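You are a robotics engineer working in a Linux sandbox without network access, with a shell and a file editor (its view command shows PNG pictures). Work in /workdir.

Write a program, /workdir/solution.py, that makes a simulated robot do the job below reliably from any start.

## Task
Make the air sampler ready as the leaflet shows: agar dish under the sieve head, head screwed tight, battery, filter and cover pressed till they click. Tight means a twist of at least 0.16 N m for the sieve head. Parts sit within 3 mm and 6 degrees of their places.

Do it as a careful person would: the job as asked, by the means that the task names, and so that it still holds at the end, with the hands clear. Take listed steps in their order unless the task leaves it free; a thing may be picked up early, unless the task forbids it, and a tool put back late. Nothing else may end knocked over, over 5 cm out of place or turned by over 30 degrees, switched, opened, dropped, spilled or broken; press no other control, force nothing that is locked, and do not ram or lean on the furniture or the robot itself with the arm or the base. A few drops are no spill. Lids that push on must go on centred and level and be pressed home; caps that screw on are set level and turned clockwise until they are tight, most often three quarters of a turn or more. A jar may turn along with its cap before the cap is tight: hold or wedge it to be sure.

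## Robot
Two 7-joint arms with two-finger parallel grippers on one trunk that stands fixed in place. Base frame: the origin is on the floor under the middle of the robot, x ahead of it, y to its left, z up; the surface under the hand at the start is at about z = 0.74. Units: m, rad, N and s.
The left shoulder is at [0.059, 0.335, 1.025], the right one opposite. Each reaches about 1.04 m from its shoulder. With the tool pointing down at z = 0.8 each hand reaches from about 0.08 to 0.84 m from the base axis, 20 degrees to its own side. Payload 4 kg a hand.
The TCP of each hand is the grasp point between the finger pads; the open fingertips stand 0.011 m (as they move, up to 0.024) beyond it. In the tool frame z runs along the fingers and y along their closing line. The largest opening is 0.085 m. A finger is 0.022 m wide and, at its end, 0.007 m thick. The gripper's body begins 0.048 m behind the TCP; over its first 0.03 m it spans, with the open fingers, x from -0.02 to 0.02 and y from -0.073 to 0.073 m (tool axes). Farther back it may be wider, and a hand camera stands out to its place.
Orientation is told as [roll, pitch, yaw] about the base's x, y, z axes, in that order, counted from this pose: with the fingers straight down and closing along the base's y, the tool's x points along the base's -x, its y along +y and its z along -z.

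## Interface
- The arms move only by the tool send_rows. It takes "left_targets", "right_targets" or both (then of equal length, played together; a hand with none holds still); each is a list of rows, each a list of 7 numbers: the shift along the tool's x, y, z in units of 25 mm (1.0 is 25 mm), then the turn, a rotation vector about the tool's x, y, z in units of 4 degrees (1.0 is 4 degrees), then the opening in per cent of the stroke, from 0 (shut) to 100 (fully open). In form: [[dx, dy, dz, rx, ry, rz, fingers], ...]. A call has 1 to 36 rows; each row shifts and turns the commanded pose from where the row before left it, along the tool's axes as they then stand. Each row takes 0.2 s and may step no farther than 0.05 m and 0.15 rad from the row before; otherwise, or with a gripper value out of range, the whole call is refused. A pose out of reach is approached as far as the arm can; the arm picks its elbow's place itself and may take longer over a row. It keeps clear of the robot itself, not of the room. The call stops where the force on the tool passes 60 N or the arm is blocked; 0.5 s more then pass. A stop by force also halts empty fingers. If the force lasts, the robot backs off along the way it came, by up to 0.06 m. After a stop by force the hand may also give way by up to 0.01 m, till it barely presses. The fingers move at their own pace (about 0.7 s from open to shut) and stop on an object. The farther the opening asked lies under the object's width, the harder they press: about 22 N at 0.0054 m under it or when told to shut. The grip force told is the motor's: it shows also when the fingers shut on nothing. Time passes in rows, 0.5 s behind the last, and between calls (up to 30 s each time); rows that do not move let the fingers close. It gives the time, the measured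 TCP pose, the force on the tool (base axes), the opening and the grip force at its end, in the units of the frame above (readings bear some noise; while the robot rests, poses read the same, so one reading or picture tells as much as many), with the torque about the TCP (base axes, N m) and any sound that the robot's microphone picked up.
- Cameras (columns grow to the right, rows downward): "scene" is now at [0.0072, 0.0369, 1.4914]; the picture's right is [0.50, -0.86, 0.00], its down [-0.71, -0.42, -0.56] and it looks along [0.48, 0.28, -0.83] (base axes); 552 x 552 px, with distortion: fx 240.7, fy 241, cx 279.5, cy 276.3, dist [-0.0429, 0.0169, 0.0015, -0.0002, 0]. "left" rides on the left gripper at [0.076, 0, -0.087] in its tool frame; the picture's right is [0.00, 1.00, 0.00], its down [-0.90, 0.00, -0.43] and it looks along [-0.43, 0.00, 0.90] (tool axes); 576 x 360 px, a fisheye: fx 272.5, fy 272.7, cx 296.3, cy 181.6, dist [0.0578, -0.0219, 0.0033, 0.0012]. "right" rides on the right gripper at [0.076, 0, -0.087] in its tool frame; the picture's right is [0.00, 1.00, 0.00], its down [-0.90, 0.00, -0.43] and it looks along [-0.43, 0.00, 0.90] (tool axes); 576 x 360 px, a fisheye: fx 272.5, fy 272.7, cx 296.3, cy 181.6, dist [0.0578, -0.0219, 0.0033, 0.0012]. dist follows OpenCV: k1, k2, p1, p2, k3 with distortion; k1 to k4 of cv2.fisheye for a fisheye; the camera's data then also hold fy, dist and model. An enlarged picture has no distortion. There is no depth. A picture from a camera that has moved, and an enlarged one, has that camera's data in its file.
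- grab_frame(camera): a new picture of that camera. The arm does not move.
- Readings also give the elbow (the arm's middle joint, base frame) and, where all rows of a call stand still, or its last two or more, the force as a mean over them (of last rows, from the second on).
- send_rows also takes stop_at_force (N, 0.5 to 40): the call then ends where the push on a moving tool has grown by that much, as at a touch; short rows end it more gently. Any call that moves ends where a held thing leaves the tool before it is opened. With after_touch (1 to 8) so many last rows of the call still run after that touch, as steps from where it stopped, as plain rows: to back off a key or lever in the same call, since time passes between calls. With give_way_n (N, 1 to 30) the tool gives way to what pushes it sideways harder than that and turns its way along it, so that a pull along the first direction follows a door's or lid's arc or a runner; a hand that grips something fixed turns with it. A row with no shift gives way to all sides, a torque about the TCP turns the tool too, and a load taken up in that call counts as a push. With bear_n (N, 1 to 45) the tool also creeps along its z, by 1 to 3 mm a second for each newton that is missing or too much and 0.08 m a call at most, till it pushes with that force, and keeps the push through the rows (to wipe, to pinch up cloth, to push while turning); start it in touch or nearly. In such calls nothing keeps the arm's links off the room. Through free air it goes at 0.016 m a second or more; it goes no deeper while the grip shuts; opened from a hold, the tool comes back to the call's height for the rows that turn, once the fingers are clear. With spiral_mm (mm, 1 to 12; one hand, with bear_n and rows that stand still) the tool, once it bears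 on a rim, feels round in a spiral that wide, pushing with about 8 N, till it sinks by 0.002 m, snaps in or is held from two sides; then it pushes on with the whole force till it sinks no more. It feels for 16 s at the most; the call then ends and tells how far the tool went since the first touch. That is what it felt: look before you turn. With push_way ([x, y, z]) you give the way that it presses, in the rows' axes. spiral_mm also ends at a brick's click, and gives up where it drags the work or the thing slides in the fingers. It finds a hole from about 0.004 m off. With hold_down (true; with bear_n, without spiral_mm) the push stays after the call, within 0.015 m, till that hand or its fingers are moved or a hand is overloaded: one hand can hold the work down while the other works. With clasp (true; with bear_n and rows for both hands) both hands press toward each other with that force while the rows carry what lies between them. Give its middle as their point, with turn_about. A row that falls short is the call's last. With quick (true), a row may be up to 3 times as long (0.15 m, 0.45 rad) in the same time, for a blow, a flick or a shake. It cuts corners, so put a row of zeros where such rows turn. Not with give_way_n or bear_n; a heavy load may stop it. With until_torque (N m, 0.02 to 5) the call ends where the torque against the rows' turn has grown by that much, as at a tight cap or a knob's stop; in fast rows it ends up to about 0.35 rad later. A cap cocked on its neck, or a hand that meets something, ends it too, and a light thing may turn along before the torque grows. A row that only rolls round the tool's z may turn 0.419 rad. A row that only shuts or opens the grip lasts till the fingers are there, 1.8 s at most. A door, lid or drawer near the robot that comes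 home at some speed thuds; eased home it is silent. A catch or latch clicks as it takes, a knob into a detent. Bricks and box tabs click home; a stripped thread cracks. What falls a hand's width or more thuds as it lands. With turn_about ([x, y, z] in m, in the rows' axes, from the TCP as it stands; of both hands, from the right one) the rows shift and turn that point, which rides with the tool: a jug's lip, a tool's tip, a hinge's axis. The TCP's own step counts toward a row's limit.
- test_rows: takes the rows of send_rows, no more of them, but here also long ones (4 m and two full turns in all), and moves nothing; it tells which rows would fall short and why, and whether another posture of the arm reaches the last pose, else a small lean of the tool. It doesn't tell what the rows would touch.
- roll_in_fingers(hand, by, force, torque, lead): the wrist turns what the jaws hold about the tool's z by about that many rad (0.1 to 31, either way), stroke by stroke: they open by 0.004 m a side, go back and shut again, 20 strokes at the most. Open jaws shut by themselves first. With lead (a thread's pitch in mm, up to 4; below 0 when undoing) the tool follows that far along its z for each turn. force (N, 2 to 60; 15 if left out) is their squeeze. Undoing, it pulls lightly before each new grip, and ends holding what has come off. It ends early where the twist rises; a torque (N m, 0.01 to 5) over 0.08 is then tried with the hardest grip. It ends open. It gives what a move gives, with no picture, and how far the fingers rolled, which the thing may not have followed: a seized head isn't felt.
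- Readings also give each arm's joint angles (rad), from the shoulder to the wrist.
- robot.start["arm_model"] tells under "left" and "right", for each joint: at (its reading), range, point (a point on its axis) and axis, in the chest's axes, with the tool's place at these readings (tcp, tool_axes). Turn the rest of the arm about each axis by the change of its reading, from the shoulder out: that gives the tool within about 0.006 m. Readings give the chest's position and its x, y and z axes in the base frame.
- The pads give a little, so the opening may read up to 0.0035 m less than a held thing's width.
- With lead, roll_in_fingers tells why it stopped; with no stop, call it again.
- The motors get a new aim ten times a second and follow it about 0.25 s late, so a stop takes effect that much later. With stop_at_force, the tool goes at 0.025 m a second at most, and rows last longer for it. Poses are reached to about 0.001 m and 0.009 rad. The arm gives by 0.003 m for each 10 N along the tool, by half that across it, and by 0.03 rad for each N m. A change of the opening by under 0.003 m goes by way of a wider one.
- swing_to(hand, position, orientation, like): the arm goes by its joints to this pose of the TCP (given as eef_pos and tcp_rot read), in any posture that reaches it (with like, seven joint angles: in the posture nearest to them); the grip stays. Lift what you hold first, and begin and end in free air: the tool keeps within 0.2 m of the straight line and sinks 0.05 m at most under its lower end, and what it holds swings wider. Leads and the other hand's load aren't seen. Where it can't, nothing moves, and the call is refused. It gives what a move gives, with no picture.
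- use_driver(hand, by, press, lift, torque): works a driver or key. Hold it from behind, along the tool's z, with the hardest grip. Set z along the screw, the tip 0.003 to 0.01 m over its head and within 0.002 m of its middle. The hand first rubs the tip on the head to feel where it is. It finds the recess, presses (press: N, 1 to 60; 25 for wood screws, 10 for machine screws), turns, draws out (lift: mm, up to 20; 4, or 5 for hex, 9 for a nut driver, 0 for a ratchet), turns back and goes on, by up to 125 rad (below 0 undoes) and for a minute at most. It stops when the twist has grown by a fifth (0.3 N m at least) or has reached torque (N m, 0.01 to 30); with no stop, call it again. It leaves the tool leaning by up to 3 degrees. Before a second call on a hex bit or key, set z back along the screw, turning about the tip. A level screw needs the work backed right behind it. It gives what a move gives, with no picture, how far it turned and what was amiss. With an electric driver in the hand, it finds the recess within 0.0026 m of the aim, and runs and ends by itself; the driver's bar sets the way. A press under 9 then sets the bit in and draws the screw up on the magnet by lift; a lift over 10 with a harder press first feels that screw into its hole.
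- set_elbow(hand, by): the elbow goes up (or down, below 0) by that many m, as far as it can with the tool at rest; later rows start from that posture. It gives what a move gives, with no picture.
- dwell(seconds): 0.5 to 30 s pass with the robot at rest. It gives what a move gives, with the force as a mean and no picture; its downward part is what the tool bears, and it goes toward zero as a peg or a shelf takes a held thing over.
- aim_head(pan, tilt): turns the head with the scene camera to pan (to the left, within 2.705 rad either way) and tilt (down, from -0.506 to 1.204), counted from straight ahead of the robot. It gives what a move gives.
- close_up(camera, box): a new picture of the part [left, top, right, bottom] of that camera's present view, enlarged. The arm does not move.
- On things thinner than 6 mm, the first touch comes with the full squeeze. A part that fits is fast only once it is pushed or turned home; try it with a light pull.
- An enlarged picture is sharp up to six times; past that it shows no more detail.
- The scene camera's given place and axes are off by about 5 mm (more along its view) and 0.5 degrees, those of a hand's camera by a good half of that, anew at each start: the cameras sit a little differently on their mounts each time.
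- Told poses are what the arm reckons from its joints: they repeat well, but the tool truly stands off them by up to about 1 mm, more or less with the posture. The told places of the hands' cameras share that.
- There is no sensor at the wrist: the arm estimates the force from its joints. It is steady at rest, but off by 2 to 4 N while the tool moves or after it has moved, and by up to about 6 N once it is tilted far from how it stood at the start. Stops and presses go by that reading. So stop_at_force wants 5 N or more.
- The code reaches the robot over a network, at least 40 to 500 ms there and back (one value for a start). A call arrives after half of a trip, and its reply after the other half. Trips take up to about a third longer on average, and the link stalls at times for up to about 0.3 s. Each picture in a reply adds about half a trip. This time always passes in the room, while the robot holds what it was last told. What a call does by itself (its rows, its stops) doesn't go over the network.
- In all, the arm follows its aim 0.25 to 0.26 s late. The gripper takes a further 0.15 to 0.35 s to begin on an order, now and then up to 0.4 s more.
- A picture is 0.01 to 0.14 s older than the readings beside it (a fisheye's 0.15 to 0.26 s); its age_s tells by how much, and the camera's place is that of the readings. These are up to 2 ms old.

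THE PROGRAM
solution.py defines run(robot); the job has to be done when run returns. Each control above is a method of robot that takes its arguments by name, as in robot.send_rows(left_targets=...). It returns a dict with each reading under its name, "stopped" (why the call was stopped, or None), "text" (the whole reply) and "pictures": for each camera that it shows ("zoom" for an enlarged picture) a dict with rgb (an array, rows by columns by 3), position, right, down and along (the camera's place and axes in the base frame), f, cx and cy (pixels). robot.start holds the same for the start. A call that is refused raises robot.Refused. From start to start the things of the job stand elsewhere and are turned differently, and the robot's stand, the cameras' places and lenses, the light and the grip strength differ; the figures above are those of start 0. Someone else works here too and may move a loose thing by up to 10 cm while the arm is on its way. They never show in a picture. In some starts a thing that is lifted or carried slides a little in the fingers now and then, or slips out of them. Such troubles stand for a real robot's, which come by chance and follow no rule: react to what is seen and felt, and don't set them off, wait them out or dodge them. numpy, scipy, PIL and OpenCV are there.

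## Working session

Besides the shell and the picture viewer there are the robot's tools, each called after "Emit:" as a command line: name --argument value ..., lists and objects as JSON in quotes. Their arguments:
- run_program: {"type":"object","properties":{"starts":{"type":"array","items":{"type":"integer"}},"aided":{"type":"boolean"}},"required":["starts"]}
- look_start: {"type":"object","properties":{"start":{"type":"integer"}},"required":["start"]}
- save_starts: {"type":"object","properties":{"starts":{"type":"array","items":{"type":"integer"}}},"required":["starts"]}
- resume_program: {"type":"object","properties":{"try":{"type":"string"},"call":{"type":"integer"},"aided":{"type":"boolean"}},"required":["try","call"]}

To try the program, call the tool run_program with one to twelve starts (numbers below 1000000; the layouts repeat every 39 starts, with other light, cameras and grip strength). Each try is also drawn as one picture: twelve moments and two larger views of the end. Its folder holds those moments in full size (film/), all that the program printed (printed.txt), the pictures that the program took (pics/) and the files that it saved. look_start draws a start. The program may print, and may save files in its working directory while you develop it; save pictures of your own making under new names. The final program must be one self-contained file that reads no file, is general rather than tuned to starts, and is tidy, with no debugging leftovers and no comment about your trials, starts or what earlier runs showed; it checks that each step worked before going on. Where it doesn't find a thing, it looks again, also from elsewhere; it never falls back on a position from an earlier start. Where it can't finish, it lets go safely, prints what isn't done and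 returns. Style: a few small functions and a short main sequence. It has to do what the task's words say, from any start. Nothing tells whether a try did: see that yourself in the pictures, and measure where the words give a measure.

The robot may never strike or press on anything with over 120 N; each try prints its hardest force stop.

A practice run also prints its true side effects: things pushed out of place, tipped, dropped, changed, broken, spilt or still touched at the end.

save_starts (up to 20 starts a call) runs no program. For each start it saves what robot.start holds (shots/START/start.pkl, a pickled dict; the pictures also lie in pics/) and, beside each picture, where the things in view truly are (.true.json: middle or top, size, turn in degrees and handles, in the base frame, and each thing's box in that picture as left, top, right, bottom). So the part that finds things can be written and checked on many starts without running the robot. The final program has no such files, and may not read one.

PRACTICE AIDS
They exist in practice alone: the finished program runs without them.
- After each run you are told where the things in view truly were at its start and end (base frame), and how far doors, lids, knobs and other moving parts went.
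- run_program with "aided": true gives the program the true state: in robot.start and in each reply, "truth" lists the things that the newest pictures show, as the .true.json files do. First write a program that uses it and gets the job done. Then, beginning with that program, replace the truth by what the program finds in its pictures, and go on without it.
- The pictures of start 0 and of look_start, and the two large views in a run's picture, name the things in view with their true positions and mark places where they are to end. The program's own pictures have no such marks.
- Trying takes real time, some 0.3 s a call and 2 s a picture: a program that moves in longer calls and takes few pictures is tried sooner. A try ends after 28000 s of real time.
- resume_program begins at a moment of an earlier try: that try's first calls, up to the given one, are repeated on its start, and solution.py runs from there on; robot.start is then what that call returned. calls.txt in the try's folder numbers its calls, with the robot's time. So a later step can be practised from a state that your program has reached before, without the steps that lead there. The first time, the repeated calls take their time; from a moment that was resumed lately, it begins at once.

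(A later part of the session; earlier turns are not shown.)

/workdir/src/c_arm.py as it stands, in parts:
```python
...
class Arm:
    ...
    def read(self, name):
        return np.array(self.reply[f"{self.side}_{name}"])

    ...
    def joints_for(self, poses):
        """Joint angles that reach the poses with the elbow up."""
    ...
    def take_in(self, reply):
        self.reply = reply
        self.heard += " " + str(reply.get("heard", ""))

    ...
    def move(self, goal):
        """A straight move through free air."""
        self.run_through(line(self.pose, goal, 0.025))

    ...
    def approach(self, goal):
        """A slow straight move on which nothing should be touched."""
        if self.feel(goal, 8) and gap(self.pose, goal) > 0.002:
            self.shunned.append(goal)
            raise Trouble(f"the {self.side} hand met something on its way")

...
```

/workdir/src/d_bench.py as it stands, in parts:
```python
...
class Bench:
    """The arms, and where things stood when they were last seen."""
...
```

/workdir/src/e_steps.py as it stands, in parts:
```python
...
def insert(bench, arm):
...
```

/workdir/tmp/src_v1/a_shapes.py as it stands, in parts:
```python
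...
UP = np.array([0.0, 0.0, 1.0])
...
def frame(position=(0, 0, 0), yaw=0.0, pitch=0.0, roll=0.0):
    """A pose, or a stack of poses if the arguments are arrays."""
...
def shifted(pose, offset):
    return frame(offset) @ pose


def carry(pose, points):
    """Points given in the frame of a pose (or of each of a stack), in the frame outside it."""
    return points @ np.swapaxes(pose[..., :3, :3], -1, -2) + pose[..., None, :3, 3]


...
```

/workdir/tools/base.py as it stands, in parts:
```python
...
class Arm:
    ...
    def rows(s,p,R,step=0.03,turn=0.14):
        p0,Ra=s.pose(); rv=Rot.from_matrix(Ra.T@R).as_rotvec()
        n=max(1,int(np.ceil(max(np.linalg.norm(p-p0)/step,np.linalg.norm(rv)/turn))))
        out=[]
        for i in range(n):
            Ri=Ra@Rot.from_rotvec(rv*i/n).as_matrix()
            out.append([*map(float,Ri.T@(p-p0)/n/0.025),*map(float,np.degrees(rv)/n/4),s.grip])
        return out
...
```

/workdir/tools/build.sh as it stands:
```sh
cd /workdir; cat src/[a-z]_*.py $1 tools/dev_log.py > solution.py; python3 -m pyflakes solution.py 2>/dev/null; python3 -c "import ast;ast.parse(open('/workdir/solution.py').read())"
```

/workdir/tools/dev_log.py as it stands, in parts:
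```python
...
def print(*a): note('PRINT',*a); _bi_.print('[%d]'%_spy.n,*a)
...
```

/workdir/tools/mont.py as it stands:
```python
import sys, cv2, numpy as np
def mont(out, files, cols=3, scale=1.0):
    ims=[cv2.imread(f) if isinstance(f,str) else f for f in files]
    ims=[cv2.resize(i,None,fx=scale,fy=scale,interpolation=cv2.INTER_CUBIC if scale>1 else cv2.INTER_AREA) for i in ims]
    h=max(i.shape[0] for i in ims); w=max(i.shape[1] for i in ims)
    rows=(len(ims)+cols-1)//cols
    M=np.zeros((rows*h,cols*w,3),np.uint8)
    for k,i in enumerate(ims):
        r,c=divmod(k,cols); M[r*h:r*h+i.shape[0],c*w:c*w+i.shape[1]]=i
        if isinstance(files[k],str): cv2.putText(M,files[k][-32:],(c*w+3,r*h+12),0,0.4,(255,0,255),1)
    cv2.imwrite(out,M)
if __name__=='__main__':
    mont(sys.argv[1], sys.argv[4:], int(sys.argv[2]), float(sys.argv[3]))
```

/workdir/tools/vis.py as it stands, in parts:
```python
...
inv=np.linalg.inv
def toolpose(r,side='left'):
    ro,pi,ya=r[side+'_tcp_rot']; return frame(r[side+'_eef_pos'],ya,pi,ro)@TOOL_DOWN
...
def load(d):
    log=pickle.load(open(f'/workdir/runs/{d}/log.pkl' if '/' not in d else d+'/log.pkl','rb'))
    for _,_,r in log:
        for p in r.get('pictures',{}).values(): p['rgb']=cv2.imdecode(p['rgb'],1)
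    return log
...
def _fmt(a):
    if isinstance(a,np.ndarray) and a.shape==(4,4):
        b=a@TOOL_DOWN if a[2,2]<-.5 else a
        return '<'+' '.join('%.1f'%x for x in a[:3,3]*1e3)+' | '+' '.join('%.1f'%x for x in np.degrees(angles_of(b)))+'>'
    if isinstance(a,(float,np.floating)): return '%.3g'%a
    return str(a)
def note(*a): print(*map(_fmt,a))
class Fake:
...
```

Emit:
run_program --starts '[34,17,18,23,40,84,73,112,151,152,153,154]' --aided true

```text
start 34: the program ran to its end; ended at 422 s after 180 calls; force stops 0; side effects: none; picture: runs/034_start34/film.png
truly, at the start (base frame, m): air sampler middle [0.552, -0.02, 0.772], turned -127.0 degrees; agar dish middle [0.402, 0.033, 0.747], turned 72.0 degrees; battery pack middle [0.691, 0.225, 0.765], turned 135.0 degrees; exhaust filter middle [0.593, 0.141, 0.764], turned 58.0 degrees; sieve head middle [0.44, -0.158, 0.756], turned 78.0 degrees; dust cover middle [0.322, -0.112, 0.753], turned -154.0 degrees; leaflet middle [0.758, -0.033, 0.887], turned -136.0 degrees
truly, at the end (base frame, m): air sampler middle [0.552, -0.02, 0.772], turned -127.0 degrees; agar dish middle [0.519, -0.064, 0.807], turned 76.0 degrees; battery pack middle [0.593, 0.035, 0.814], turned 53.0 degrees; exhaust filter middle [0.559, -0.01, 0.814], turned 64.0 degrees; sieve head middle [0.519, -0.064, 0.808], turned 91.0 degrees; dust cover middle [0.519, -0.064, 0.831], turned -152.0 degrees
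[156] Trouble: the cover is no longer where it was
[180] The air sampler is ready.

start 17: the program ran to its end; ended at 374 s after 168 calls; force stops 0; side effects: none; picture: runs/034_start17/film.png
truly, at the start (base frame, m): air sampler middle [0.685, 0.055, 0.772], turned 62.0 degrees; agar dish middle [0.315, -0.118, 0.747], turned -80.0 degrees; battery pack middle [0.664, 0.24, 0.765], turned 29.0 degrees; exhaust filter middle [0.461, 0.035, 0.764], turned -103.0 degrees; sieve head middle [0.492, -0.172, 0.756], turned 83.0 degrees; dust cover middle [0.355, -0.205, 0.753], turned -12.0 degrees; leaflet middle [0.724, -0.144, 0.887], turned -135.0 degrees
truly, at the end (base frame, m): air sampler middle [0.685, 0.055, 0.772], turned 62.0 degrees; agar dish middle [0.711, 0.104, 0.807], turned -79.0 degrees; battery pack middle [0.652, -0.005, 0.813], turned 61.0 degrees; exhaust filter middle [0.679, 0.045, 0.814], turned -155.0 degrees; sieve head middle [0.711, 0.104, 0.808], turned 80.0 degrees; dust cover middle [0.711, 0.104, 0.831], turned 42.0 degrees
[168] The air sampler is ready.

start 18: the program ran to its end; ended at 333 s after 167 calls; force stops 0; side effects: none; picture: runs/034_start18/film.png
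truly, at the start (base frame, m): air sampler middle [0.45, 0.28, 0.772], turned -23.0 degrees; agar dish middle [0.495, 0.036, 0.747], turned -87.0 degrees; battery pack middle [0.346, 0.455, 0.765], turned -119.0 degrees; exhaust filter middle [0.469, 0.57, 0.764], turned -85.0 degrees; sieve head middle [0.486, 0.117, 0.756], turned -140.0 degrees; dust cover middle [0.368, 0.017, 0.753], turned 47.0 degrees; leaflet middle [0.652, 0.305, 0.887], turned -87.0 degrees
truly, at the end (base frame, m): air sampler middle [0.45, 0.28, 0.772], turned -23.0 degrees; agar dish middle [0.501, 0.259, 0.807], turned -96.0 degrees; battery pack middle [0.387, 0.306, 0.814], turned 157.0 degrees; exhaust filter middle [0.439, 0.285, 0.814], turned -88.0 degrees; sieve head middle [0.501, 0.259, 0.808], turned -146.0 degrees; dust cover middle [0.501, 0.259, 0.831], turned 47.0 degrees; tin middle [0.228, 0.83, 0.748], turned -90.0 degrees; logger middle [0.158, 0.905, 0.748], turned -6.0 degrees
truly, parts that move: sample box right lid wing turns from 90 (shut) to 0 (open) degrees: 0 at the start, 0 to 0 on the way, 0 at the end
[167] The air sampler is ready.

start 23: the program ran to its end; ended at 418 s after 182 calls; force stops 0; side effects: none; picture: runs/034_start23/film.png
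truly, at the start (base frame, m): air sampler middle [0.563, -0.144, 0.772], turned 46.0 degrees; agar dish middle [0.417, -0.282, 0.747], turned -116.0 degrees; battery pack middle [0.693, 0.132, 0.765], turned 13.0 degrees; exhaust filter middle [0.663, -0.015, 0.764], turned 49.0 degrees; sieve head middle [0.473, -0.051, 0.756], turned 113.0 degrees; dust cover middle [0.294, -0.233, 0.753], turned -108.0 degrees; leaflet middle [0.788, -0.118, 0.887], turned -138.0 degrees
truly, at the end (base frame, m): air sampler middle [0.563, -0.143, 0.772], turned 46.0 degrees; agar dish middle [0.602, -0.104, 0.807], turned -120.0 degrees; battery pack middle [0.516, -0.192, 0.813], turned 46.0 degrees; exhaust filter middle [0.555, -0.152, 0.814], turned 43.0 degrees; sieve head middle [0.602, -0.104, 0.808], turned 105.0 degrees; dust cover middle [0.602, -0.104, 0.831], turned -104.0 degrees
[86] Trouble: stopped in row 6 (right hand): the held thing left the tool; the commanded pose is now the measured one
[182] The air sampler is ready.

start 40: the program ran to its end; ended at 388 s after 174 calls; force stops 0; side effects: none; picture: runs/034_start40/film.png
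truly, at the start (base frame, m): air sampler middle [0.364, 0.406, 0.772], turned -69.0 degrees; agar dish middle [0.226, 0.614, 0.747], turned -118.0 degrees; battery pack middle [0.391, 0.601, 0.765], turned -9.0 degrees; exhaust filter middle [0.474, 0.642, 0.764], turned 86.0 degrees; sieve head middle [0.426, 0.218, 0.756], turned 77.0 degrees; dust cover middle [0.295, 0.236, 0.753], turned -110.0 degrees; leaflet middle [0.566, 0.392, 0.887], turned -91.0 degrees
truly, at the end (base frame, m): air sampler middle [0.364, 0.406, 0.772], turned -69.0 degrees; agar dish middle [0.384, 0.355, 0.807], turned -116.0 degrees; battery pack middle [0.34, 0.47, 0.815], turned -69.0 degrees; exhaust filter middle [0.36, 0.417, 0.814], turned 75.0 degrees; sieve head middle [0.384, 0.355, 0.808], turned 76.0 degrees; dust cover middle [0.384, 0.355, 0.831], turned -113.0 degrees; tin middle [0.128, 0.93, 0.748], turned -90.0 degrees
[45] Trouble: stopped in row 1 (left hand): the held thing left the tool; the commanded pose is now the measured one
[174] The air sampler is ready.

start 84: the program ran to its end; ended at 474 s after 176 calls; force stops 0; side effects: none; picture: runs/034_start84/film.png
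truly, at the start (base frame, m): air sampler middle [0.641, -0.113, 0.772], turned -131.0 degrees; agar dish middle [0.546, -0.049, 0.747], turned 11.0 degrees; battery pack middle [0.603, 0.036, 0.765], turned 72.0 degrees; exhaust filter middle [0.696, 0.165, 0.764], turned 156.0 degrees; sieve head middle [0.531, -0.342, 0.756], turned -49.0 degrees; dust cover middle [0.386, -0.263, 0.753], turned -37.0 degrees; leaflet middle [0.759, -0.179, 0.887], turned -135.0 degrees
truly, at the end (base frame, m): air sampler middle [0.641, -0.113, 0.772], turned -131.0 degrees; agar dish middle [0.605, -0.155, 0.807], turned -11.0 degrees; battery pack middle [0.685, -0.062, 0.814], turned 49.0 degrees; exhaust filter middle [0.648, -0.104, 0.814], turned 152.0 degrees; sieve head middle [0.604, -0.155, 0.808], turned -35.0 degrees; dust cover middle [0.604, -0.155, 0.831], turned -38.0 degrees
[176] The air sampler is ready.

start 73: the program ran to its end; ended at 367 s after 171 calls; force stops 0; side effects: none; picture: runs/034_start73/film.png
truly, at the start (base frame, m): air sampler middle [0.552, -0.02, 0.772], turned -127.0 degrees; agar dish middle [0.402, 0.033, 0.747], turned 72.0 degrees; battery pack middle [0.691, 0.225, 0.765], turned 135.0 degrees; exhaust filter middle [0.593, 0.141, 0.764], turned 58.0 degrees; sieve head middle [0.44, -0.158, 0.756], turned 78.0 degrees; dust cover middle [0.322, -0.112, 0.753], turned -154.0 degrees; leaflet middle [0.758, -0.033, 0.887], turned -136.0 degrees
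truly, at the end (base frame, m): air sampler middle [0.552, -0.02, 0.772], turned -127.0 degrees; agar dish middle [0.519, -0.064, 0.807], turned 75.0 degrees; battery pack middle [0.593, 0.035, 0.813], turned 53.0 degrees; exhaust filter middle [0.559, -0.01, 0.814], turned 62.0 degrees; sieve head middle [0.519, -0.064, 0.808], turned 105.0 degrees; dust cover middle [0.519, -0.064, 0.831], turned -147.0 degrees
[171] The air sampler is ready.

start 112: the program ran to its end; ended at 496 s after 234 calls; force stops 0; side effects: none; picture: runs/034_start112/film.png
truly, at the start (base frame, m): air sampler middle [0.552, -0.02, 0.772], turned -127.0 degrees; agar dish middle [0.402, 0.033, 0.747], turned 72.0 degrees; battery pack middle [0.691, 0.225, 0.765], turned 135.0 degrees; exhaust filter middle [0.593, 0.142, 0.764], turned 58.0 degrees; sieve head middle [0.44, -0.158, 0.756], turned 78.0 degrees; dust cover middle [0.322, -0.111, 0.753], turned -154.0 degrees; leaflet middle [0.758, -0.033, 0.887], turned -136.0 degrees
truly, at the end (base frame, m): air sampler middle [0.552, -0.02, 0.772], turned -127.0 degrees; agar dish middle [0.519, -0.064, 0.807], turned 76.0 degrees; battery pack middle [0.593, 0.035, 0.813], turned 53.0 degrees; exhaust filter middle [0.559, -0.01, 0.814], turned -130.0 degrees; sieve head middle [0.519, -0.064, 0.808], turned 82.0 degrees; dust cover middle [0.519, -0.064, 0.831], turned -153.0 degrees
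[46] Trouble: the left fingers did not close on the part
[70] Trouble: the filter did not enter its seat
[84] Trouble: things do not stay where they were seen
[234] The air sampler is ready.

start 151: the program ran to its end; ended at 360 s after 171 calls; force stops 0; side effects: none; picture: runs/034_start151/film.png
truly, at the start (base frame, m): air sampler middle [0.552, -0.02, 0.772], turned -127.0 degrees; agar dish middle [0.402, 0.033, 0.747], turned 72.0 degrees; battery pack middle [0.691, 0.225, 0.765], turned 135.0 degrees; exhaust filter middle [0.593, 0.141, 0.764], turned 58.0 degrees; sieve head middle [0.44, -0.158, 0.756], turned 78.0 degrees; dust cover middle [0.322, -0.112, 0.753], turned -154.0 degrees; leaflet middle [0.758, -0.033, 0.887], turned -136.0 degrees
truly, at the end (base frame, m): air sampler middle [0.552, -0.02, 0.772], turned -127.0 degrees; agar dish middle [0.519, -0.065, 0.807], turned 68.0 degrees; battery pack middle [0.593, 0.035, 0.814], turned 53.0 degrees; exhaust filter middle [0.559, -0.01, 0.814], turned 62.0 degrees; sieve head middle [0.519, -0.064, 0.808], turned 92.0 degrees; dust cover middle [0.519, -0.064, 0.831], turned -153.0 degrees
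[171] The air sampler is ready.

start 152: the program ran to its end; ended at 372 s after 182 calls; force stops 0; side effects: none; picture: runs/034_start152/film.png
truly, at the start (base frame, m): air sampler middle [0.382, 0.369, 0.772], turned -116.0 degrees; agar dish middle [0.242, 0.393, 0.747], turned 174.0 degrees; battery pack middle [0.366, 0.666, 0.765], turned 42.0 degrees; exhaust filter middle [0.334, 0.586, 0.764], turned 14.0 degrees; sieve head middle [0.37, 0.169, 0.756], turned -48.0 degrees; dust cover middle [0.328, 0.047, 0.753], turned -45.0 degrees; leaflet middle [0.559, 0.35, 0.887], turned -90.0 degrees
truly, at the end (base frame, m): air sampler middle [0.381, 0.368, 0.772], turned -116.0 degrees; agar dish middle [0.358, 0.319, 0.807], turned 177.0 degrees; battery pack middle [0.412, 0.429, 0.814], turned 64.0 degrees; exhaust filter middle [0.387, 0.379, 0.814], turned 10.0 degrees; sieve head middle [0.357, 0.319, 0.808], turned -103.0 degrees; dust cover middle [0.357, 0.319, 0.831], turned -43.0 degrees; tin middle [0.128, 0.88, 0.748], turned -90.0 degrees; logger middle [0.058, 0.955, 0.748], turned -6.0 degrees
truly, parts that move: sample box right lid wing turns from 90 (shut) to 0 (open) degrees: 0 at the start, 0 to 0 on the way, 0 at the end; sample box right back ear turns from 90 (shut) to 0 (open) degrees: 0 at the start, 0 to 0 on the way, 0 at the end; sample box right side turns from 90 (shut) to 0 (open) degrees: 0 at the start, 0 to 0 on the way, 0 at the end
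[182] The air sampler is ready.

start 153: the program ran to its end; ended at 398 s after 191 calls; force stops 0; side effects: none; picture: runs/034_start153/film.png
truly, at the start (base frame, m): air sampler middle [0.653, -0.004, 0.772], turned -60.0 degrees; agar dish middle [0.564, -0.204, 0.747], turned -127.0 degrees; battery pack middle [0.708, 0.167, 0.765], turned -147.0 degrees; exhaust filter middle [0.865, 0.096, 0.764], turned 159.0 degrees; sieve head middle [0.526, -0.128, 0.756], turned 19.0 degrees; dust cover middle [0.426, -0.159, 0.753], turned 149.0 degrees; leaflet middle [0.794, -0.144, 0.887], turned -135.0 degrees
truly, at the end (base frame, m): air sampler middle [0.652, -0.004, 0.772], turned -61.0 degrees; agar dish middle [0.68, -0.052, 0.807], turned -138.0 degrees; battery pack middle [0.619, 0.055, 0.813], turned 120.0 degrees; exhaust filter middle [0.647, 0.006, 0.814], turned 122.0 degrees; sieve head middle [0.68, -0.052, 0.808], turned 20.0 degrees; dust cover middle [0.68, -0.052, 0.831], turned 180.0 degrees
[191] The air sampler is ready.

start 154: the program ran to its end; ended at 377 s after 190 calls; force stops 0; side effects: none; picture: runs/034_start154/film.png
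truly, at the start (base frame, m): air sampler middle [0.65, 0.021, 0.772], turned -15.0 degrees; agar dish middle [0.804, 0.107, 0.747], turned 115.0 degrees; battery pack middle [0.735, 0.155, 0.765], turned -3.0 degrees; exhaust filter middle [0.775, 0.223, 0.764], turned 105.0 degrees; sieve head middle [0.501, -0.09, 0.756], turned -42.0 degrees; dust cover middle [0.421, -0.145, 0.753], turned -94.0 degrees; leaflet middle [0.814, -0.108, 0.887], turned -133.0 degrees
truly, at the end (base frame, m): air sampler middle [0.65, 0.021, 0.772], turned -15.0 degrees; agar dish middle [0.703, 0.007, 0.807], turned 120.0 degrees; battery pack middle [0.584, 0.038, 0.814], turned -15.0 degrees; exhaust filter middle [0.638, 0.024, 0.814], turned 109.0 degrees; sieve head middle [0.703, 0.007, 0.808], turned -60.0 degrees; dust cover middle [0.703, 0.007, 0.831], turned -131.0 degrees
[190] The air sampler is ready.
```

```bash
cd /workdir && awk -F'[][ ]' '$2>=40 && $2<=112' runs/034_start112/notes.txt | grep -vE "local (leaflet|sampler|dish|head|cover)|sighting (sampler|dish|head|cover|fallen)|travel" | cut -c1-175 | head -130
```

```text
[40 78]   seat battery 0.9595 <-0.3 0.0 0.3 | -0.1 0.6 0.0> MISS [-0.4 -0.3  1. ] tilt 0
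[40 78]   seat score battery 0.9443
[40 78] plan take the filter 0.06589 left <592.8 141.1 785.7 | 50.3 -0.0 -0.0> 0.032 0.048
[42 82]   local filter 0.8039 <593.2 141.9 740.0 | 0.3 -0.0 0.0> MISS [ 0.2 -0.1  0.5] tilt 0
[42 82] plan take the filter 0.06571 left <593.1 141.9 785.7 | 50.3 -0.0 -0.0> 0.032 0.048
[44 85]   local filter 0.8475 <595.2 141.4 740.1 | 1.4 -0.1 0.0> MISS [-62.8   6.4   7.6] tilt 87
[45 88] at <595.0 141.5 784.7 | 51.4 0.0 0.2> [-0.19  0.12 -1.06]
[46 90] gripped 0.0241 0.0
[46 90] PRINT Trouble: the left fingers did not close on the part
[50 95] plan take the filter 0.06108 left <595.2 141.4 785.8 | 51.4 -0.1 -0.0> 0.032 0.048
[52 97]   sighting filter 0.8925 0.8447 <685.7 133.7 756.1 | 178.1 90.0 0.5> MISS [ 0.3 -0.2  0.1] tilt 90
[52 97]   sighting filter 0.7895 0.6545 <626.5 136.2 756.1 | 177.5 90.0 179.9> MISS [-10.    0.2   0.1] tilt 90
[52 97]   seat filter 0.549 <-0.5 -0.1 -0.2 | -0.0 -0.2 0.1> MISS [-101.5 -144.5   57.9] tilt 90
[52 97] plan take the filter 4.799 right <639.3 135.7 765.6 | 177.5 45.0 0.0> 0.032 0.048
[57 115]   local filter 0.86 <688.1 132.8 756.1 | -2.9 90.0 180.0> MISS [ 2.6 -1.   0. ] tilt 90
[57 115] plan take the filter 4.481 right <641.6 135.2 765.6 | 177.1 45.0 0.0> 0.032 0.048
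[59 118]   local filter 0.8221 <685.9 134.2 756.0 | -6.9 90.0 175.7> MISS [0.5 0.3 0. ] tilt 90
[60 121] at <639.7 136.1 765.3 | 177.0 45.1 0.0> [ 0.24 -0.21 -0.22]
[61 122] gripped 0.0316 26.5
[62 124] plan put the filter in 0.2023 right <558.9 -19.2 836.0 | 73.0 -45.0 0.4>
[64 131] plan put the filter in 0.09006 right <556.9 -17.8 836.2 | 73.0 -45.0 0.5>
[65 131]   load 0.6158 <562.0 -8.7 857.2 | 73.7 -0.0 -0.6> MISS [ 0.7  2.4 -0.3] tilt 1 slid <-0.5 -0.1 1.6 | -0.7 0.0 0.2>
[65 131] plan put the filter in 0.1059 right <556.4 -19.3 837.0 | 72.1 -45.0 1.3>
[68 139]   load 0.6767 <560.3 -11.0 806.8 | 73.4 1.6 -0.4> MISS [ 1.3  1.7 -0.8] tilt 1 slid <-0.4 -0.1 0.7 | -0.2 1.8 0.1>
[68 139] plan put the filter in 0.1441 right <556.6 -20.7 837.2 | 71.6 -46.8 1.8>
[68 139] correction [ -0.51  -0.19 -17.23]
[69 148]    .. send_rows {'stop_at_force': 7} stopped in row 11 (right hand): the arm was blocked (upper arm on something outside); the commanded pose is no None [0.4, 0.4, 0.
[69 148] down 0.0631 [ -2.01  -5.79 -14.13] [-1.   0.4  0.5]
[70 165] spiral 0.05687 [-2.01 -3.89 -7.73] [-0.1  1.2  7.8]
[70 165] PRINT Trouble: the filter did not enter its seat
[73 169] plan set the filter down 0.8075 right <569.9 159.8 787.5 | -16.7 -46.7 1.7>
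[76 180] plan set the filter down 0.7889 right <619.4 166.9 787.5 | -16.7 -46.7 1.7>
[78 183] plan set the filter down 0.6607 right <569.9 159.8 787.5 | -16.7 -46.7 1.7>
[80 185] plan set the filter down 0.7884 right <619.4 166.9 787.5 | -16.7 -46.7 1.7>
[82 188] plan set the filter down 0.6773 right <569.9 159.8 787.5 | -16.7 -46.7 1.7>
[84 191] plan set the filter down 0.7871 right <619.4 166.9 787.5 | -16.7 -46.7 1.7>
[84 191] PRINT Trouble: things do not stay where they were seen
[86 194] plan set the filter down 0.7862 right <619.4 166.9 787.5 | -16.7 -46.7 1.7>
[88 196] plan set the filter down 0.771 right <569.9 159.8 787.5 | -16.7 -46.7 1.7>
[90 198] plan set the filter down 0.7857 right <619.4 166.9 787.5 | -16.7 -46.7 1.7>
[92 201] plan set the filter down 0.6792 right <569.9 159.8 787.5 | -16.7 -46.7 1.7>
[94 203] plan set the filter down 0.7857 right <619.4 166.9 787.5 | -16.7 -46.7 1.7>
[96 206] plan set the filter down 0.7857 right <619.4 166.9 787.5 | -16.7 -46.7 1.7>
[98 212] set down [ 0.73 -0.21 -0.3 ] [-0.8 -4.1 -0.1]
[100 215] plan take the filter 0.296 left <631.0 163.7 785.6 | -175.2 0.3 0.1> 0.032 0.048
[105 229]   local filter 0.77 <631.4 164.0 739.9 | -15.2 -0.3 0.0> MISS [-0.8  0.   0.4] tilt 0
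[105 229]   sighting filter 0.8081 0.7822 <631.2 164.1 740.1 | 0.2 0.0 -0.0> MISS [-0.8  0.1  0.6] tilt 0
[105 229]   sighting filter 0.8729 0.5748 <627.3 164.1 789.2 | -0.1 0.0 -0.0> MISS [-4.7  0.   0.7] tilt 0
[105 229]   seat filter 0.4857 <-0.3 0.2 -0.4 | -0.0 -0.5 -0.2> MISS [ -72.2 -172.8   50. ] tilt 0
[105 229] plan take the filter 0.06602 left <631.1 164.0 785.6 | -175.2 0.3 0.1> 0.032 0.048
[107 232]   local filter 0.8632 <631.8 163.7 740.0 | -15.3 -0.3 0.0> MISS [-0.3 -0.3  0.5] tilt 0
[108 236] at <631.6 163.0 785.8 | -175.3 0.5 0.2> [ 0.01 -0.73  0.13]
[109 238] gripped 0.0316 26.9
[110 239] plan put the filter in 0.06046 left <559.3 -9.0 835.7 | -176.6 0.4 0.0>
[112 241] plan put the filter in 0.05208 left <559.6 -10.0 835.7 | -176.6 0.3 0.2>
```

```bash
cd /workdir && grep -l "arm was blocked" runs/*/notes.txt runs/*/printed.txt; grep -h "arm was blocked" runs/*/notes.txt | cut -c1-200; cat tools/t_wall.py; cat > tools/t_elbow.py <<'E'
import sys,os; sys.path.insert(0,'tools')
from vis import *
L=pickle.load(open('tools/layouts.pkl','rb')); out=[]; ALL=[]
for f in sorted(glob.glob('runs/*/log.pkl')):
    if f[5:8]<sys.argv[1]: continue
    s=int(f.split('start')[1].split('/')[0]); T=inv(L[s%39]['table']); log=pickle.load(open(f,'rb')); rows=[]
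    for k,(n,a,r) in enumerate(log):
        for side in ('left','right'):
            if side+'_elbow' in r and k>10:
                rows.append((carry(T,np.array([r[side+'_elbow']]))[0,1],k,side,r[side+'_elbow'],r[side+'_joint angles']))
                ALL.append((f[5:-8],s%39,k,n,side,r[side+'_elbow'],r[side+'_joint angles'],toolpose(r,side)))
    if rows: out.append((max(rows),f[5:-8],s%39))
for o in sorted(out,reverse=True)[:22]: note(o[1],o[2],*o[0])
pickle.dump(ALL,open('tmp/elbows.pkl','wb'))
E
python3 tools/t_elbow.py 015; python3 - <<'E'
import sys; sys.path.insert(0,'tools')
from vis import *
L=pickle.load(open('tools/layouts.pkl','rb')); T=inv(L[34]['table'])
print([(s,round(float(carry(inv(L[s]['table']),np.array([[.06,-.335,1]]))[0,1]),2)) for s in range(39)])
log=pickle.load(open('runs/034_start112/log.pkl','rb'))
for k in range(53,80):
    n,a,r=log[k]
    if n!='close_up': note(k,n,carry(T,np.array([r['right_elbow']]))[0].round(3).tolist(),r['right_joint angles'],toolpose(r,'right'))
print(log[69][2]['text']); print(log[70][2]['text'])
E
```

```text
runs/034_start112/notes.txt
[69 148]    .. send_rows {'stop_at_force': 7} stopped in row 11 (right hand): the arm was blocked (upper arm on something outside); the commanded pose is no None [0.4, 0.4, 0.4] [-1.0, 0.4, 0.5]
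from vis import *
L=pickle.load(open('layouts.pkl','rb')); ims=[]
for s in (9,4,18,10):
    st=pickle.load(open(f'/workdir/shots/{s}/start.pkl','rb')); p=st['pictures']['scene']; C=camera_pose(p)
    im=cv2.resize(p['rgb'][...,::-1],None,fx=1.5,fy=1.5,interpolation=cv2.INTER_CUBIC)
    K=np.array([[p['f'],0,p['cx']],[0,p['fy'],p['cy']],[0,0,1]])
    def ln(pts,c):
        q=cv2.projectPoints(carry(inv(C)@L[s]['table'],pts),np.zeros(3),np.zeros(3),K,p['dist'])[0][:,0]*1.5
        cv2.polylines(im,[q.astype(np.int32)],False,c,1)
    for d,c in((0,(0,0,255)),(.1,(0,255,0))): ln(grid(np.linspace(0,1.3,20),[.2125+d],[-.74]),c)
    ln(grid(np.linspace(-1.2,.39,20),[.2125],[0]),(255,0,255))
    for x in(-.45,-.6,-.8): ln(grid([x],np.linspace(-.3,.2125,5),[0]),(255,0,255))
    ims.append(im)
mont('/workdir/tmp/a.png',ims,2)
034_start112 34 0.135 70 right [0.375, -0.3929, 1.2969] [-0.178, 0.876, -0.597, 1.834, -1.11, 0.332, -0.92]
017_start17 17 0.097 155 right [0.4631, -0.3118, 1.1448] [0.063, 1.293, -0.761, 1.093, -0.059, 1.002, 1.754]
034_start84 6 0.0372 141 right [0.401, -0.351, 1.2709] [-0.04, 0.955, -0.716, 1.309, 0.642, 1.108, 1.157]
025_start45 6 0.0316 140 right [0.3991, -0.345, 1.2741] [-0.024, 0.946, -0.677, 1.311, 0.611, 1.096, 1.169]
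019_start17 17 0.025 80 right [0.3831, -0.2899, 1.2921] [0.141, 0.887, -0.264, 1.532, -0.08, 0.78, 1.796]
027_start121 4 0.0142 81 right [0.4619, -0.2788, 1.1401] [0.141, 1.302, -0.513, 0.923, -0.4, 0.665, 1.717]
021_start17 17 0.0124 76 right [0.4101, -0.2451, 1.242] [0.255, 1.031, -0.302, 1.159, 0.019, 0.668, 0.689]
027_start123 6 0.00591 36 right [0.423, -0.2851, 1.234] [0.143, 1.061, -0.613, 0.965, 0.527, 1.114, 0.204]
021_start16 16 0.00402 155 right [0.4297, -0.305, 1.225] [0.087, 1.087, -0.838, 1.08, 0.764, 1.258, 1.593]
025_start54 15 0.00382 127 right [0.3738, -0.3561, 1.3041] [-0.063, 0.855, -0.634, 1.262, 0.138, 1.426, -0.96]
016_start15 15 0.00126 29 right [0.3791, -0.3471, 1.2989] [-0.033, 0.869, -0.635, 1.553, -0.108, 0.26, 0.883]
032_start9 9 -0.00241 125 right [0.3431, -0.238, 1.3231] [0.333, 0.787, -0.253, 1.583, 0.253, 0.801, 0.881]
016_start13 13 -0.00428 110 right [0.4149, -0.166, 1.1822] [0.447, 1.194, -0.372, 1.002, -0.187, 0.515, 0.942]
033_start14 14 -0.0124 136 right [0.379, -0.2141, 1.2728] [0.37, 0.949, -0.66, 1.522, 0.576, 0.794, 0.641]
033_start20 20 -0.0199 160 right [0.3159, -0.2939, 1.357] [0.159, 0.663, -0.042, 1.963, 0.271, 0.588, 0.881]
034_start23 23 -0.0264 149 right [0.3978, -0.2981, 1.2731] [0.113, 0.948, -0.583, 1.251, 0.527, 1.094, 1.101]
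023_start40 1 -0.0285 25 left [0.395, 0.48, 1.231] [-0.407, 1.052, 0.367, 1.33, 0.466, 0.719, -1.728]
024_start47 8 -0.0319 92 right [0.3578, -0.3142, 1.3208] [0.07, 0.792, -0.208, 1.655, 0.229, 0.719, 1.37]
026_start93 15 -0.0324 68 right [0.33, -0.3489, 1.3468] [-0.049, 0.698, 0.014, 1.887, -0.017, 0.55, 0.073]
026_start86 8 -0.0335 34 right [0.4182, -0.252, 1.2308] [0.232, 1.068, -0.592, 0.883, 0.597, 1.155, -0.496]
026_start54 15 -0.0335 69 right [0.3301, -0.3472, 1.3471] [-0.044, 0.7, 0.017, 1.887, -0.016, 0.553, 0.058]
033_start9 9 -0.0442 111 right [0.327, -0.1949, 1.321] [0.487, 0.791, 0.009, 1.627, -0.089, 0.586, 0.372]
[(0, -0.41), (1, -0.36), (2, -0.39), (3, -0.36), (4, -0.23), (5, -0.44), (6, -0.21), (7, -0.27), (8, -0.23), (9, -0.13), (10, -0.12), (11, -0.35), (12, -0.38), (13, -0.13), (14, -0.33), (15, -0.23), (16, -0.24), (17, -0.17), (18, -0.47), (19, -0.13), (20, -0.17), (21, -0.22), (22, -0.18), (23, -0.24), (24, -0.07), (25, -0.28), (26, -0.13), (27, -0.12), (28, -0.23), (29, -0.12), (30, -0.12), (31, -0.35), (32, -0.35), (33, -0.07), (34, -0.13), (35, -0.34), (36, -0.23), (37, -0.23), (38, -0.28)]
53 send_rows [0.674, -0.135, 0.705] [0.304, -0.063, 0.22, 2.08, 0.012, 1.126, 1.485] <318.6 -310.0 999.4 | -89.9 0.1 -0.1>
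54 send_rows [0.663, -0.128, 0.705] [0.501, -0.028, -0.168, 2.044, -0.005, 1.127, -0.709] <269.9 -161.0 1000.4 | 177.5 -0.1 0.1>
55 swing_to [0.663, -0.128, 0.705] [0.499, -0.03, -0.166, 2.044, -0.007, 1.127, -0.702] <270.0 -161.3 1000.5 | 177.6 -0.1 0.0>
56 send_rows [0.326, -0.197, 0.547] [0.991, 0.897, 0.15, 1.222, 0.831, 0.719, -1.529] <640.7 135.2 905.7 | 177.4 45.0 0.0>
58 send_rows [0.298, -0.222, 0.497] [1.044, 1.038, 0.25, 1.265, 0.887, 0.571, -1.705] <640.8 135.8 815.1 | 177.5 45.2 0.0>
60 send_rows [0.283, -0.233, 0.463] [1.059, 1.127, 0.276, 1.255, 0.925, 0.525, -1.806] <639.7 136.1 765.3 | 177.0 45.1 0.0>
61 send_rows [0.282, -0.233, 0.463] [1.059, 1.127, 0.278, 1.257, 0.925, 0.525, -1.808] <639.5 135.7 765.0 | 177.0 45.1 0.0>
62 send_rows [0.326, -0.198, 0.546] [0.997, 0.897, 0.155, 1.22, 0.819, 0.723, -1.525] <639.7 135.4 905.7 | 177.0 44.8 -0.1>
63 send_rows [0.482, 0.081, 0.609] [-0.106, 0.698, -0.504, 1.805, -0.922, 0.443, -1.293] <558.6 -18.7 904.4 | 73.0 -44.9 0.5>
66 send_rows [0.484, 0.08, 0.61] [-0.112, 0.695, -0.51, 1.813, -0.93, 0.442, -1.292] <556.4 -18.9 904.9 | 72.3 -45.1 1.0>
67 send_rows [0.471, 0.122, 0.571] [-0.166, 0.831, -0.597, 1.84, -0.993, 0.311, -1.133] <557.1 -20.5 854.4 | 72.2 -45.1 1.0>
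69 send_rows [0.47, 0.13, 0.563] [-0.178, 0.857, -0.623, 1.854, -1.121, 0.281, -0.96] <558.6 -14.9 851.3 | 74.7 -46.6 -1.3>
70 send_rows [0.467, 0.135, 0.557] [-0.178, 0.876, -0.597, 1.834, -1.11, 0.332, -0.92] <558.6 -16.8 844.9 | 77.3 -47.4 -1.7>
71 dwell [0.466, 0.134, 0.557] [-0.175, 0.874, -0.593, 1.833, -1.107, 0.335, -0.925] <558.6 -17.1 844.9 | 77.3 -47.3 -1.6>
72 dwell [0.467, 0.134, 0.558] [-0.175, 0.874, -0.592, 1.834, -1.107, 0.335, -0.925] <558.7 -17.3 844.8 | 77.3 -47.2 -1.6>
73 send_rows [0.479, 0.084, 0.604] [-0.106, 0.716, -0.478, 1.808, -1.018, 0.48, -1.133] <558.7 -18.5 900.7 | 77.0 -46.7 -1.4>
74 send_rows [0.422, 0.015, 0.608] [0.229, 0.703, -0.74, 1.513, 0.506, 1.121, 1.257] <455.1 -22.3 905.5 | -46.6 0.0 0.1>
75 send_rows [0.299, -0.173, 0.515] [0.911, 0.998, -0.38, 1.091, 1.23, 1.244, 1.22] <571.8 160.6 905.0 | -16.6 -46.7 1.3>
77 send_rows [0.283, -0.158, 0.491] [0.862, 1.065, -0.403, 0.944, 1.248, 1.237, 1.326] <618.8 165.8 905.3 | -17.1 -46.7 2.1>
79 send_rows [0.299, -0.17, 0.516] [0.901, 0.997, -0.4, 1.101, 1.241, 1.244, 1.215] <570.3 160.6 904.7 | -16.5 -46.3 1.5>Traceback (most recent call last):
  File "<stdin>", line 9, in <module>
KeyError: 'text'
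```

```bash
cd /workdir && python3 - <<'E'
import sys; sys.path.insert(0,'tools')
from vis import *
L=pickle.load(open('tools/layouts.pkl','rb')); A=pickle.load(open('tmp/elbows.pkl','rb'))
b=Bench(Fake(pickle.load(open('shots/0/start.pkl','rb')))); rows={}
for d,s,k,n,side,e,q,p in A:
    if n!='send_rows' or p[2,3]>.99: continue
    arm=b.arms[side=='right']; j=arm.joints_for(p); T=inv(L[s]['table'])
    nom=arm.shoulder+arm.links[0]*frame(yaw=-arm.sense*j[0],pitch=j[1])[:3,2]
    y,yn,yw=carry(T,np.array([e,nom,p[:3,3]-.31*p[:3,2]]))[:,1]
    rows.setdefault((d,side),[]).append((y,yn,yw,k,q[2],j[5]))
for key,r in sorted(rows.items(),key=lambda x:-max(x[1])[0])[:24]: note(*key,'actual %.3f nominal %.3f wrist %.3f k %d q3 %.2f bend %.2f'%max(r),'| max nominal %.3f'%max(x[1] for x in r))
allr=np.array(sum(rows.values(),[])); print(np.percentile(allr[:,0]-allr[:,1],[1,10,50,90,99,100]))
E
sed -n '/^def cost/,/^def holds/p' src/d_bench.py | grep -n "" | sed -n 1,20p
```

```text
034_start112 right actual 0.135 nominal 0.026 wrist 0.110 k 70 q3 -0.60 bend 0.72 | max nominal 0.026
017_start17 right actual 0.097 nominal -0.021 wrist 0.077 k 155 q3 -0.76 bend 1.19 | max nominal -0.021
034_start84 right actual 0.037 nominal -0.077 wrist 0.042 k 141 q3 -0.72 bend 0.98 | max nominal -0.013
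025_start45 right actual 0.032 nominal -0.077 wrist 0.041 k 140 q3 -0.68 bend 0.98 | max nominal -0.014
019_start17 right actual 0.025 nominal -0.026 wrist 0.073 k 80 q3 -0.26 bend 0.82 | max nominal -0.026
027_start121 right actual 0.014 nominal -0.059 wrist 0.053 k 81 q3 -0.51 bend 0.83 | max nominal -0.051
021_start17 right actual 0.012 nominal -0.040 wrist 0.058 k 76 q3 -0.30 bend 0.70 | max nominal -0.038
027_start123 right actual 0.006 nominal -0.080 wrist 0.035 k 36 q3 -0.61 bend 1.05 | max nominal -0.014
021_start16 right actual 0.004 nominal -0.119 wrist -0.019 k 155 q3 -0.84 bend 1.10 | max nominal -0.078
025_start54 right actual 0.004 nominal -0.088 wrist 0.056 k 127 q3 -0.63 bend 1.45 | max nominal -0.035
016_start15 right actual 0.001 nominal -0.109 wrist -0.008 k 28 q3 -0.64 bend 0.51 | max nominal -0.035
032_start9 right actual -0.002 nominal -0.052 wrist 0.013 k 125 q3 -0.25 bend 0.78 | max nominal -0.051
016_start13 right actual -0.004 nominal -0.067 wrist -0.022 k 110 q3 -0.37 bend 0.60 | max nominal -0.067
033_start14 right actual -0.012 nominal -0.103 wrist 0.057 k 136 q3 -0.66 bend 0.71 | max nominal -0.103
033_start20 right actual -0.020 nominal -0.031 wrist 0.055 k 160 q3 -0.04 bend 0.58 | max nominal -0.031
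034_start23 right actual -0.026 nominal -0.122 wrist -0.020 k 149 q3 -0.58 bend 1.01 | max nominal -0.099
023_start40 left actual -0.028 nominal -0.064 wrist 0.121 k 25 q3 0.37 bend 0.86 | max nominal -0.060
024_start47 right actual -0.032 nominal -0.069 wrist 0.042 k 92 q3 -0.21 bend 0.71 | max nominal -0.069
026_start93 right actual -0.032 nominal -0.035 wrist 0.090 k 67 q3 0.01 bend 0.55 | max nominal -0.035
026_start86 right actual -0.033 nominal -0.113 wrist -0.013 k 34 q3 -0.59 bend 1.08 | max nominal -0.068
026_start54 right actual -0.034 nominal -0.035 wrist 0.088 k 69 q3 0.02 bend 0.55 | max nominal -0.035
033_start9 right actual -0.044 nominal -0.049 wrist 0.013 k 111 q3 0.01 bend 0.58 | max nominal -0.046
034_start73 right actual -0.045 nominal -0.059 wrist 0.000 k 136 q3 -0.05 bend 0.88 | max nominal -0.059
024_start43 right actual -0.046 nominal -0.050 wrist 0.072 k 68 q3 0.01 bend 0.69 | max nominal -0.050
[-0.09 -0.03 -0.    0.03  0.11  0.16]
1:def cost(bench, arm, poses, opening, but, margin):
2:    """How awkward each pose is for a hand; infinite where it can't go."""
3:    strain = arm.strain(poses)
4:    usable = (strain < 1) & (poses[..., 2, 2] < -np.cos(MOST_LEAN))
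5:    total = np.where(usable, strain ** 2, np.inf)
6:    centres, radii = hand_balls(opening)
7:    points = carry(poses[usable], centres)
8:    idle = [(IDLE_HAND, other.home) for other in bench.arms if other is not arm]
9:    for body in [(ROOM, bench.loose["table"]), (TRUNK, frame())] + idle + bench.things(but):
10:        room = (distance([body], points) - radii).min(-1)
11:        total[usable] += np.where(room > 0, 2 * ramp(room, margin, 0) ** 2, np.inf)
12:    return total
13:
14:
15:def descent_cost(bench, arm, poses, opening, but):
16:    """The cost of coming straight down to each pose, best with the fingers level with each other."""
17:    way = [poses + share * (above(poses) - poses) for share in (0, 0.12, 0.35, 1)]
18:    return cost(bench, arm, np.array(way), opening, but, 0.015).max(0) + 100 * poses[:, 2, 1] ** 2
19:
20:
```

```bash
cd /workdir && cat > tmp/x.py <<'E'

def run(robot):
    bench=Bench(robot); arm=bench.arms[1]; T=inv(frame((.6159,.0286,.74),np.radians(-135.5)))
    def show(tag): print(tag,carry(T,arm.read('elbow')[None])[0]*1e3,arm.read('joint angles'),_fmt(arm.pose),arm.reply['stopped'],arm.reply['time'])
    arm.jaws=.024; show('start'); p=arm.pose
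    arm.take_in(robot.set_elbow(hand='right',by=.15)); show('elbow'); print(arm.reply['text'][:300])
    for d in (.025,.05):
        arm.approach(shifted(p,-d*UP)); show('down')
    arm.move(p); show('up')
    arm.take_in(robot.set_elbow(hand='right',by=.15)); show('elbow')
    arm.take_in(robot.set_elbow(hand='right',by=.15)); show('elbow')
E
python3 - <<'E'
import sys; sys.path.insert(0,'/workdir/tools')
from vis import *
note(pickle.load(open('/workdir/tools/layouts.pkl','rb'))[34]['table'])
E
sh tools/build.sh tmp/x.py; grep -l set_elbow runs/*/calls.txt
```

```text
<616.3 28.5 740.0 | -135.9 0.0 0.0>
```

Emit:
resume_program --try "034_start112" --call 66 --aided true

```text
start 112: the program ran to its end; ended at 145 s after 8 calls; force stops 0; side effects: sampler filter is still touched; picture: runs/035_start112/film.png
truly, at the start (base frame, m): air sampler middle [0.552, -0.02, 0.772], turned -127.0 degrees; agar dish middle [0.402, 0.033, 0.747], turned 72.0 degrees; battery pack middle [0.691, 0.225, 0.765], turned 135.0 degrees; exhaust filter middle [0.593, 0.142, 0.764], turned 58.0 degrees; sieve head middle [0.44, -0.158, 0.756], turned 78.0 degrees; dust cover middle [0.322, -0.111, 0.753], turned -154.0 degrees; leaflet middle [0.758, -0.033, 0.887], turned -136.0 degrees
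truly, at the end (base frame, m): air sampler middle [0.552, -0.02, 0.772], turned -127.0 degrees; agar dish middle [0.402, 0.033, 0.747], turned 72.0 degrees; battery pack middle [0.593, 0.035, 0.813], turned 53.0 degrees; exhaust filter middle [0.558, -0.011, 0.882], turned -40.0 degrees; sieve head middle [0.44, -0.158, 0.756], turned 78.0 degrees; dust cover middle [0.322, -0.111, 0.753], turned -154.0 degrees; leaflet middle [0.758, -0.033, 0.887], turned -136.0 degrees
[0] start [484.21  77.41 610.1 ] [-0.11  0.69 -0.51  1.81 -0.93  0.44 -1.29] <556.3 -18.7 905.0 | 72.3 -45.1 1.0> None 136.6
[1] elbow [452.75  19.86 625.  ] [ 0.13  0.63 -0.14  1.82 -1.21  0.63 -1.1 ] <556.4 -18.9 905.4 | 72.3 -45.0 1.0> None 138.6
[1] time: 138.6
left_eef_pos: [0.0779, 0.5878, 0.9993]
left_tcp_rot: [0.0, 0.0, -3.14]
left_force: [-0.7, 0.6, -0.1]
left_moment: [-0.3, -0.1, 0.04]
left_opening: 0.0853
left_grip_force: 0.1
left_joint angles: [-0.915, -0.087, 0.552, 2.093, 0.051, 1.124, 1.442]
left_elbow: [0.035, 0.3069, 1.4441]
right_
[2] down [442.01  34.9  610.9 ] [ 0.11  0.69 -0.17  1.84 -1.28  0.59 -1.  ] <556.5 -19.2 880.0 | 72.3 -45.0 1.0> None 140.5
[3] down [431.84  48.81 596.1 ] [ 0.09  0.74 -0.2   1.85 -1.35  0.55 -0.89] <556.5 -18.5 854.9 | 72.2 -45.0 1.0> None 142.3
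[4] up [454.08  21.36 623.9 ] [ 0.12  0.63 -0.15  1.83 -1.22  0.62 -1.08] <555.8 -18.5 905.2 | 72.3 -45.3 1.0> None 143.5
[5] elbow [454.13  22.84 624.1 ] [ 0.12  0.64 -0.15  1.83 -1.23  0.63 -1.07] <555.7 -18.8 904.8 | 72.2 -45.5 1.1> None 144.4
[6] elbow [454.13  22.84 624.1 ] [ 0.12  0.64 -0.15  1.83 -1.23  0.63 -1.07] <555.7 -18.8 904.8 | 72.2 -45.5 1.1> None 145.3
```

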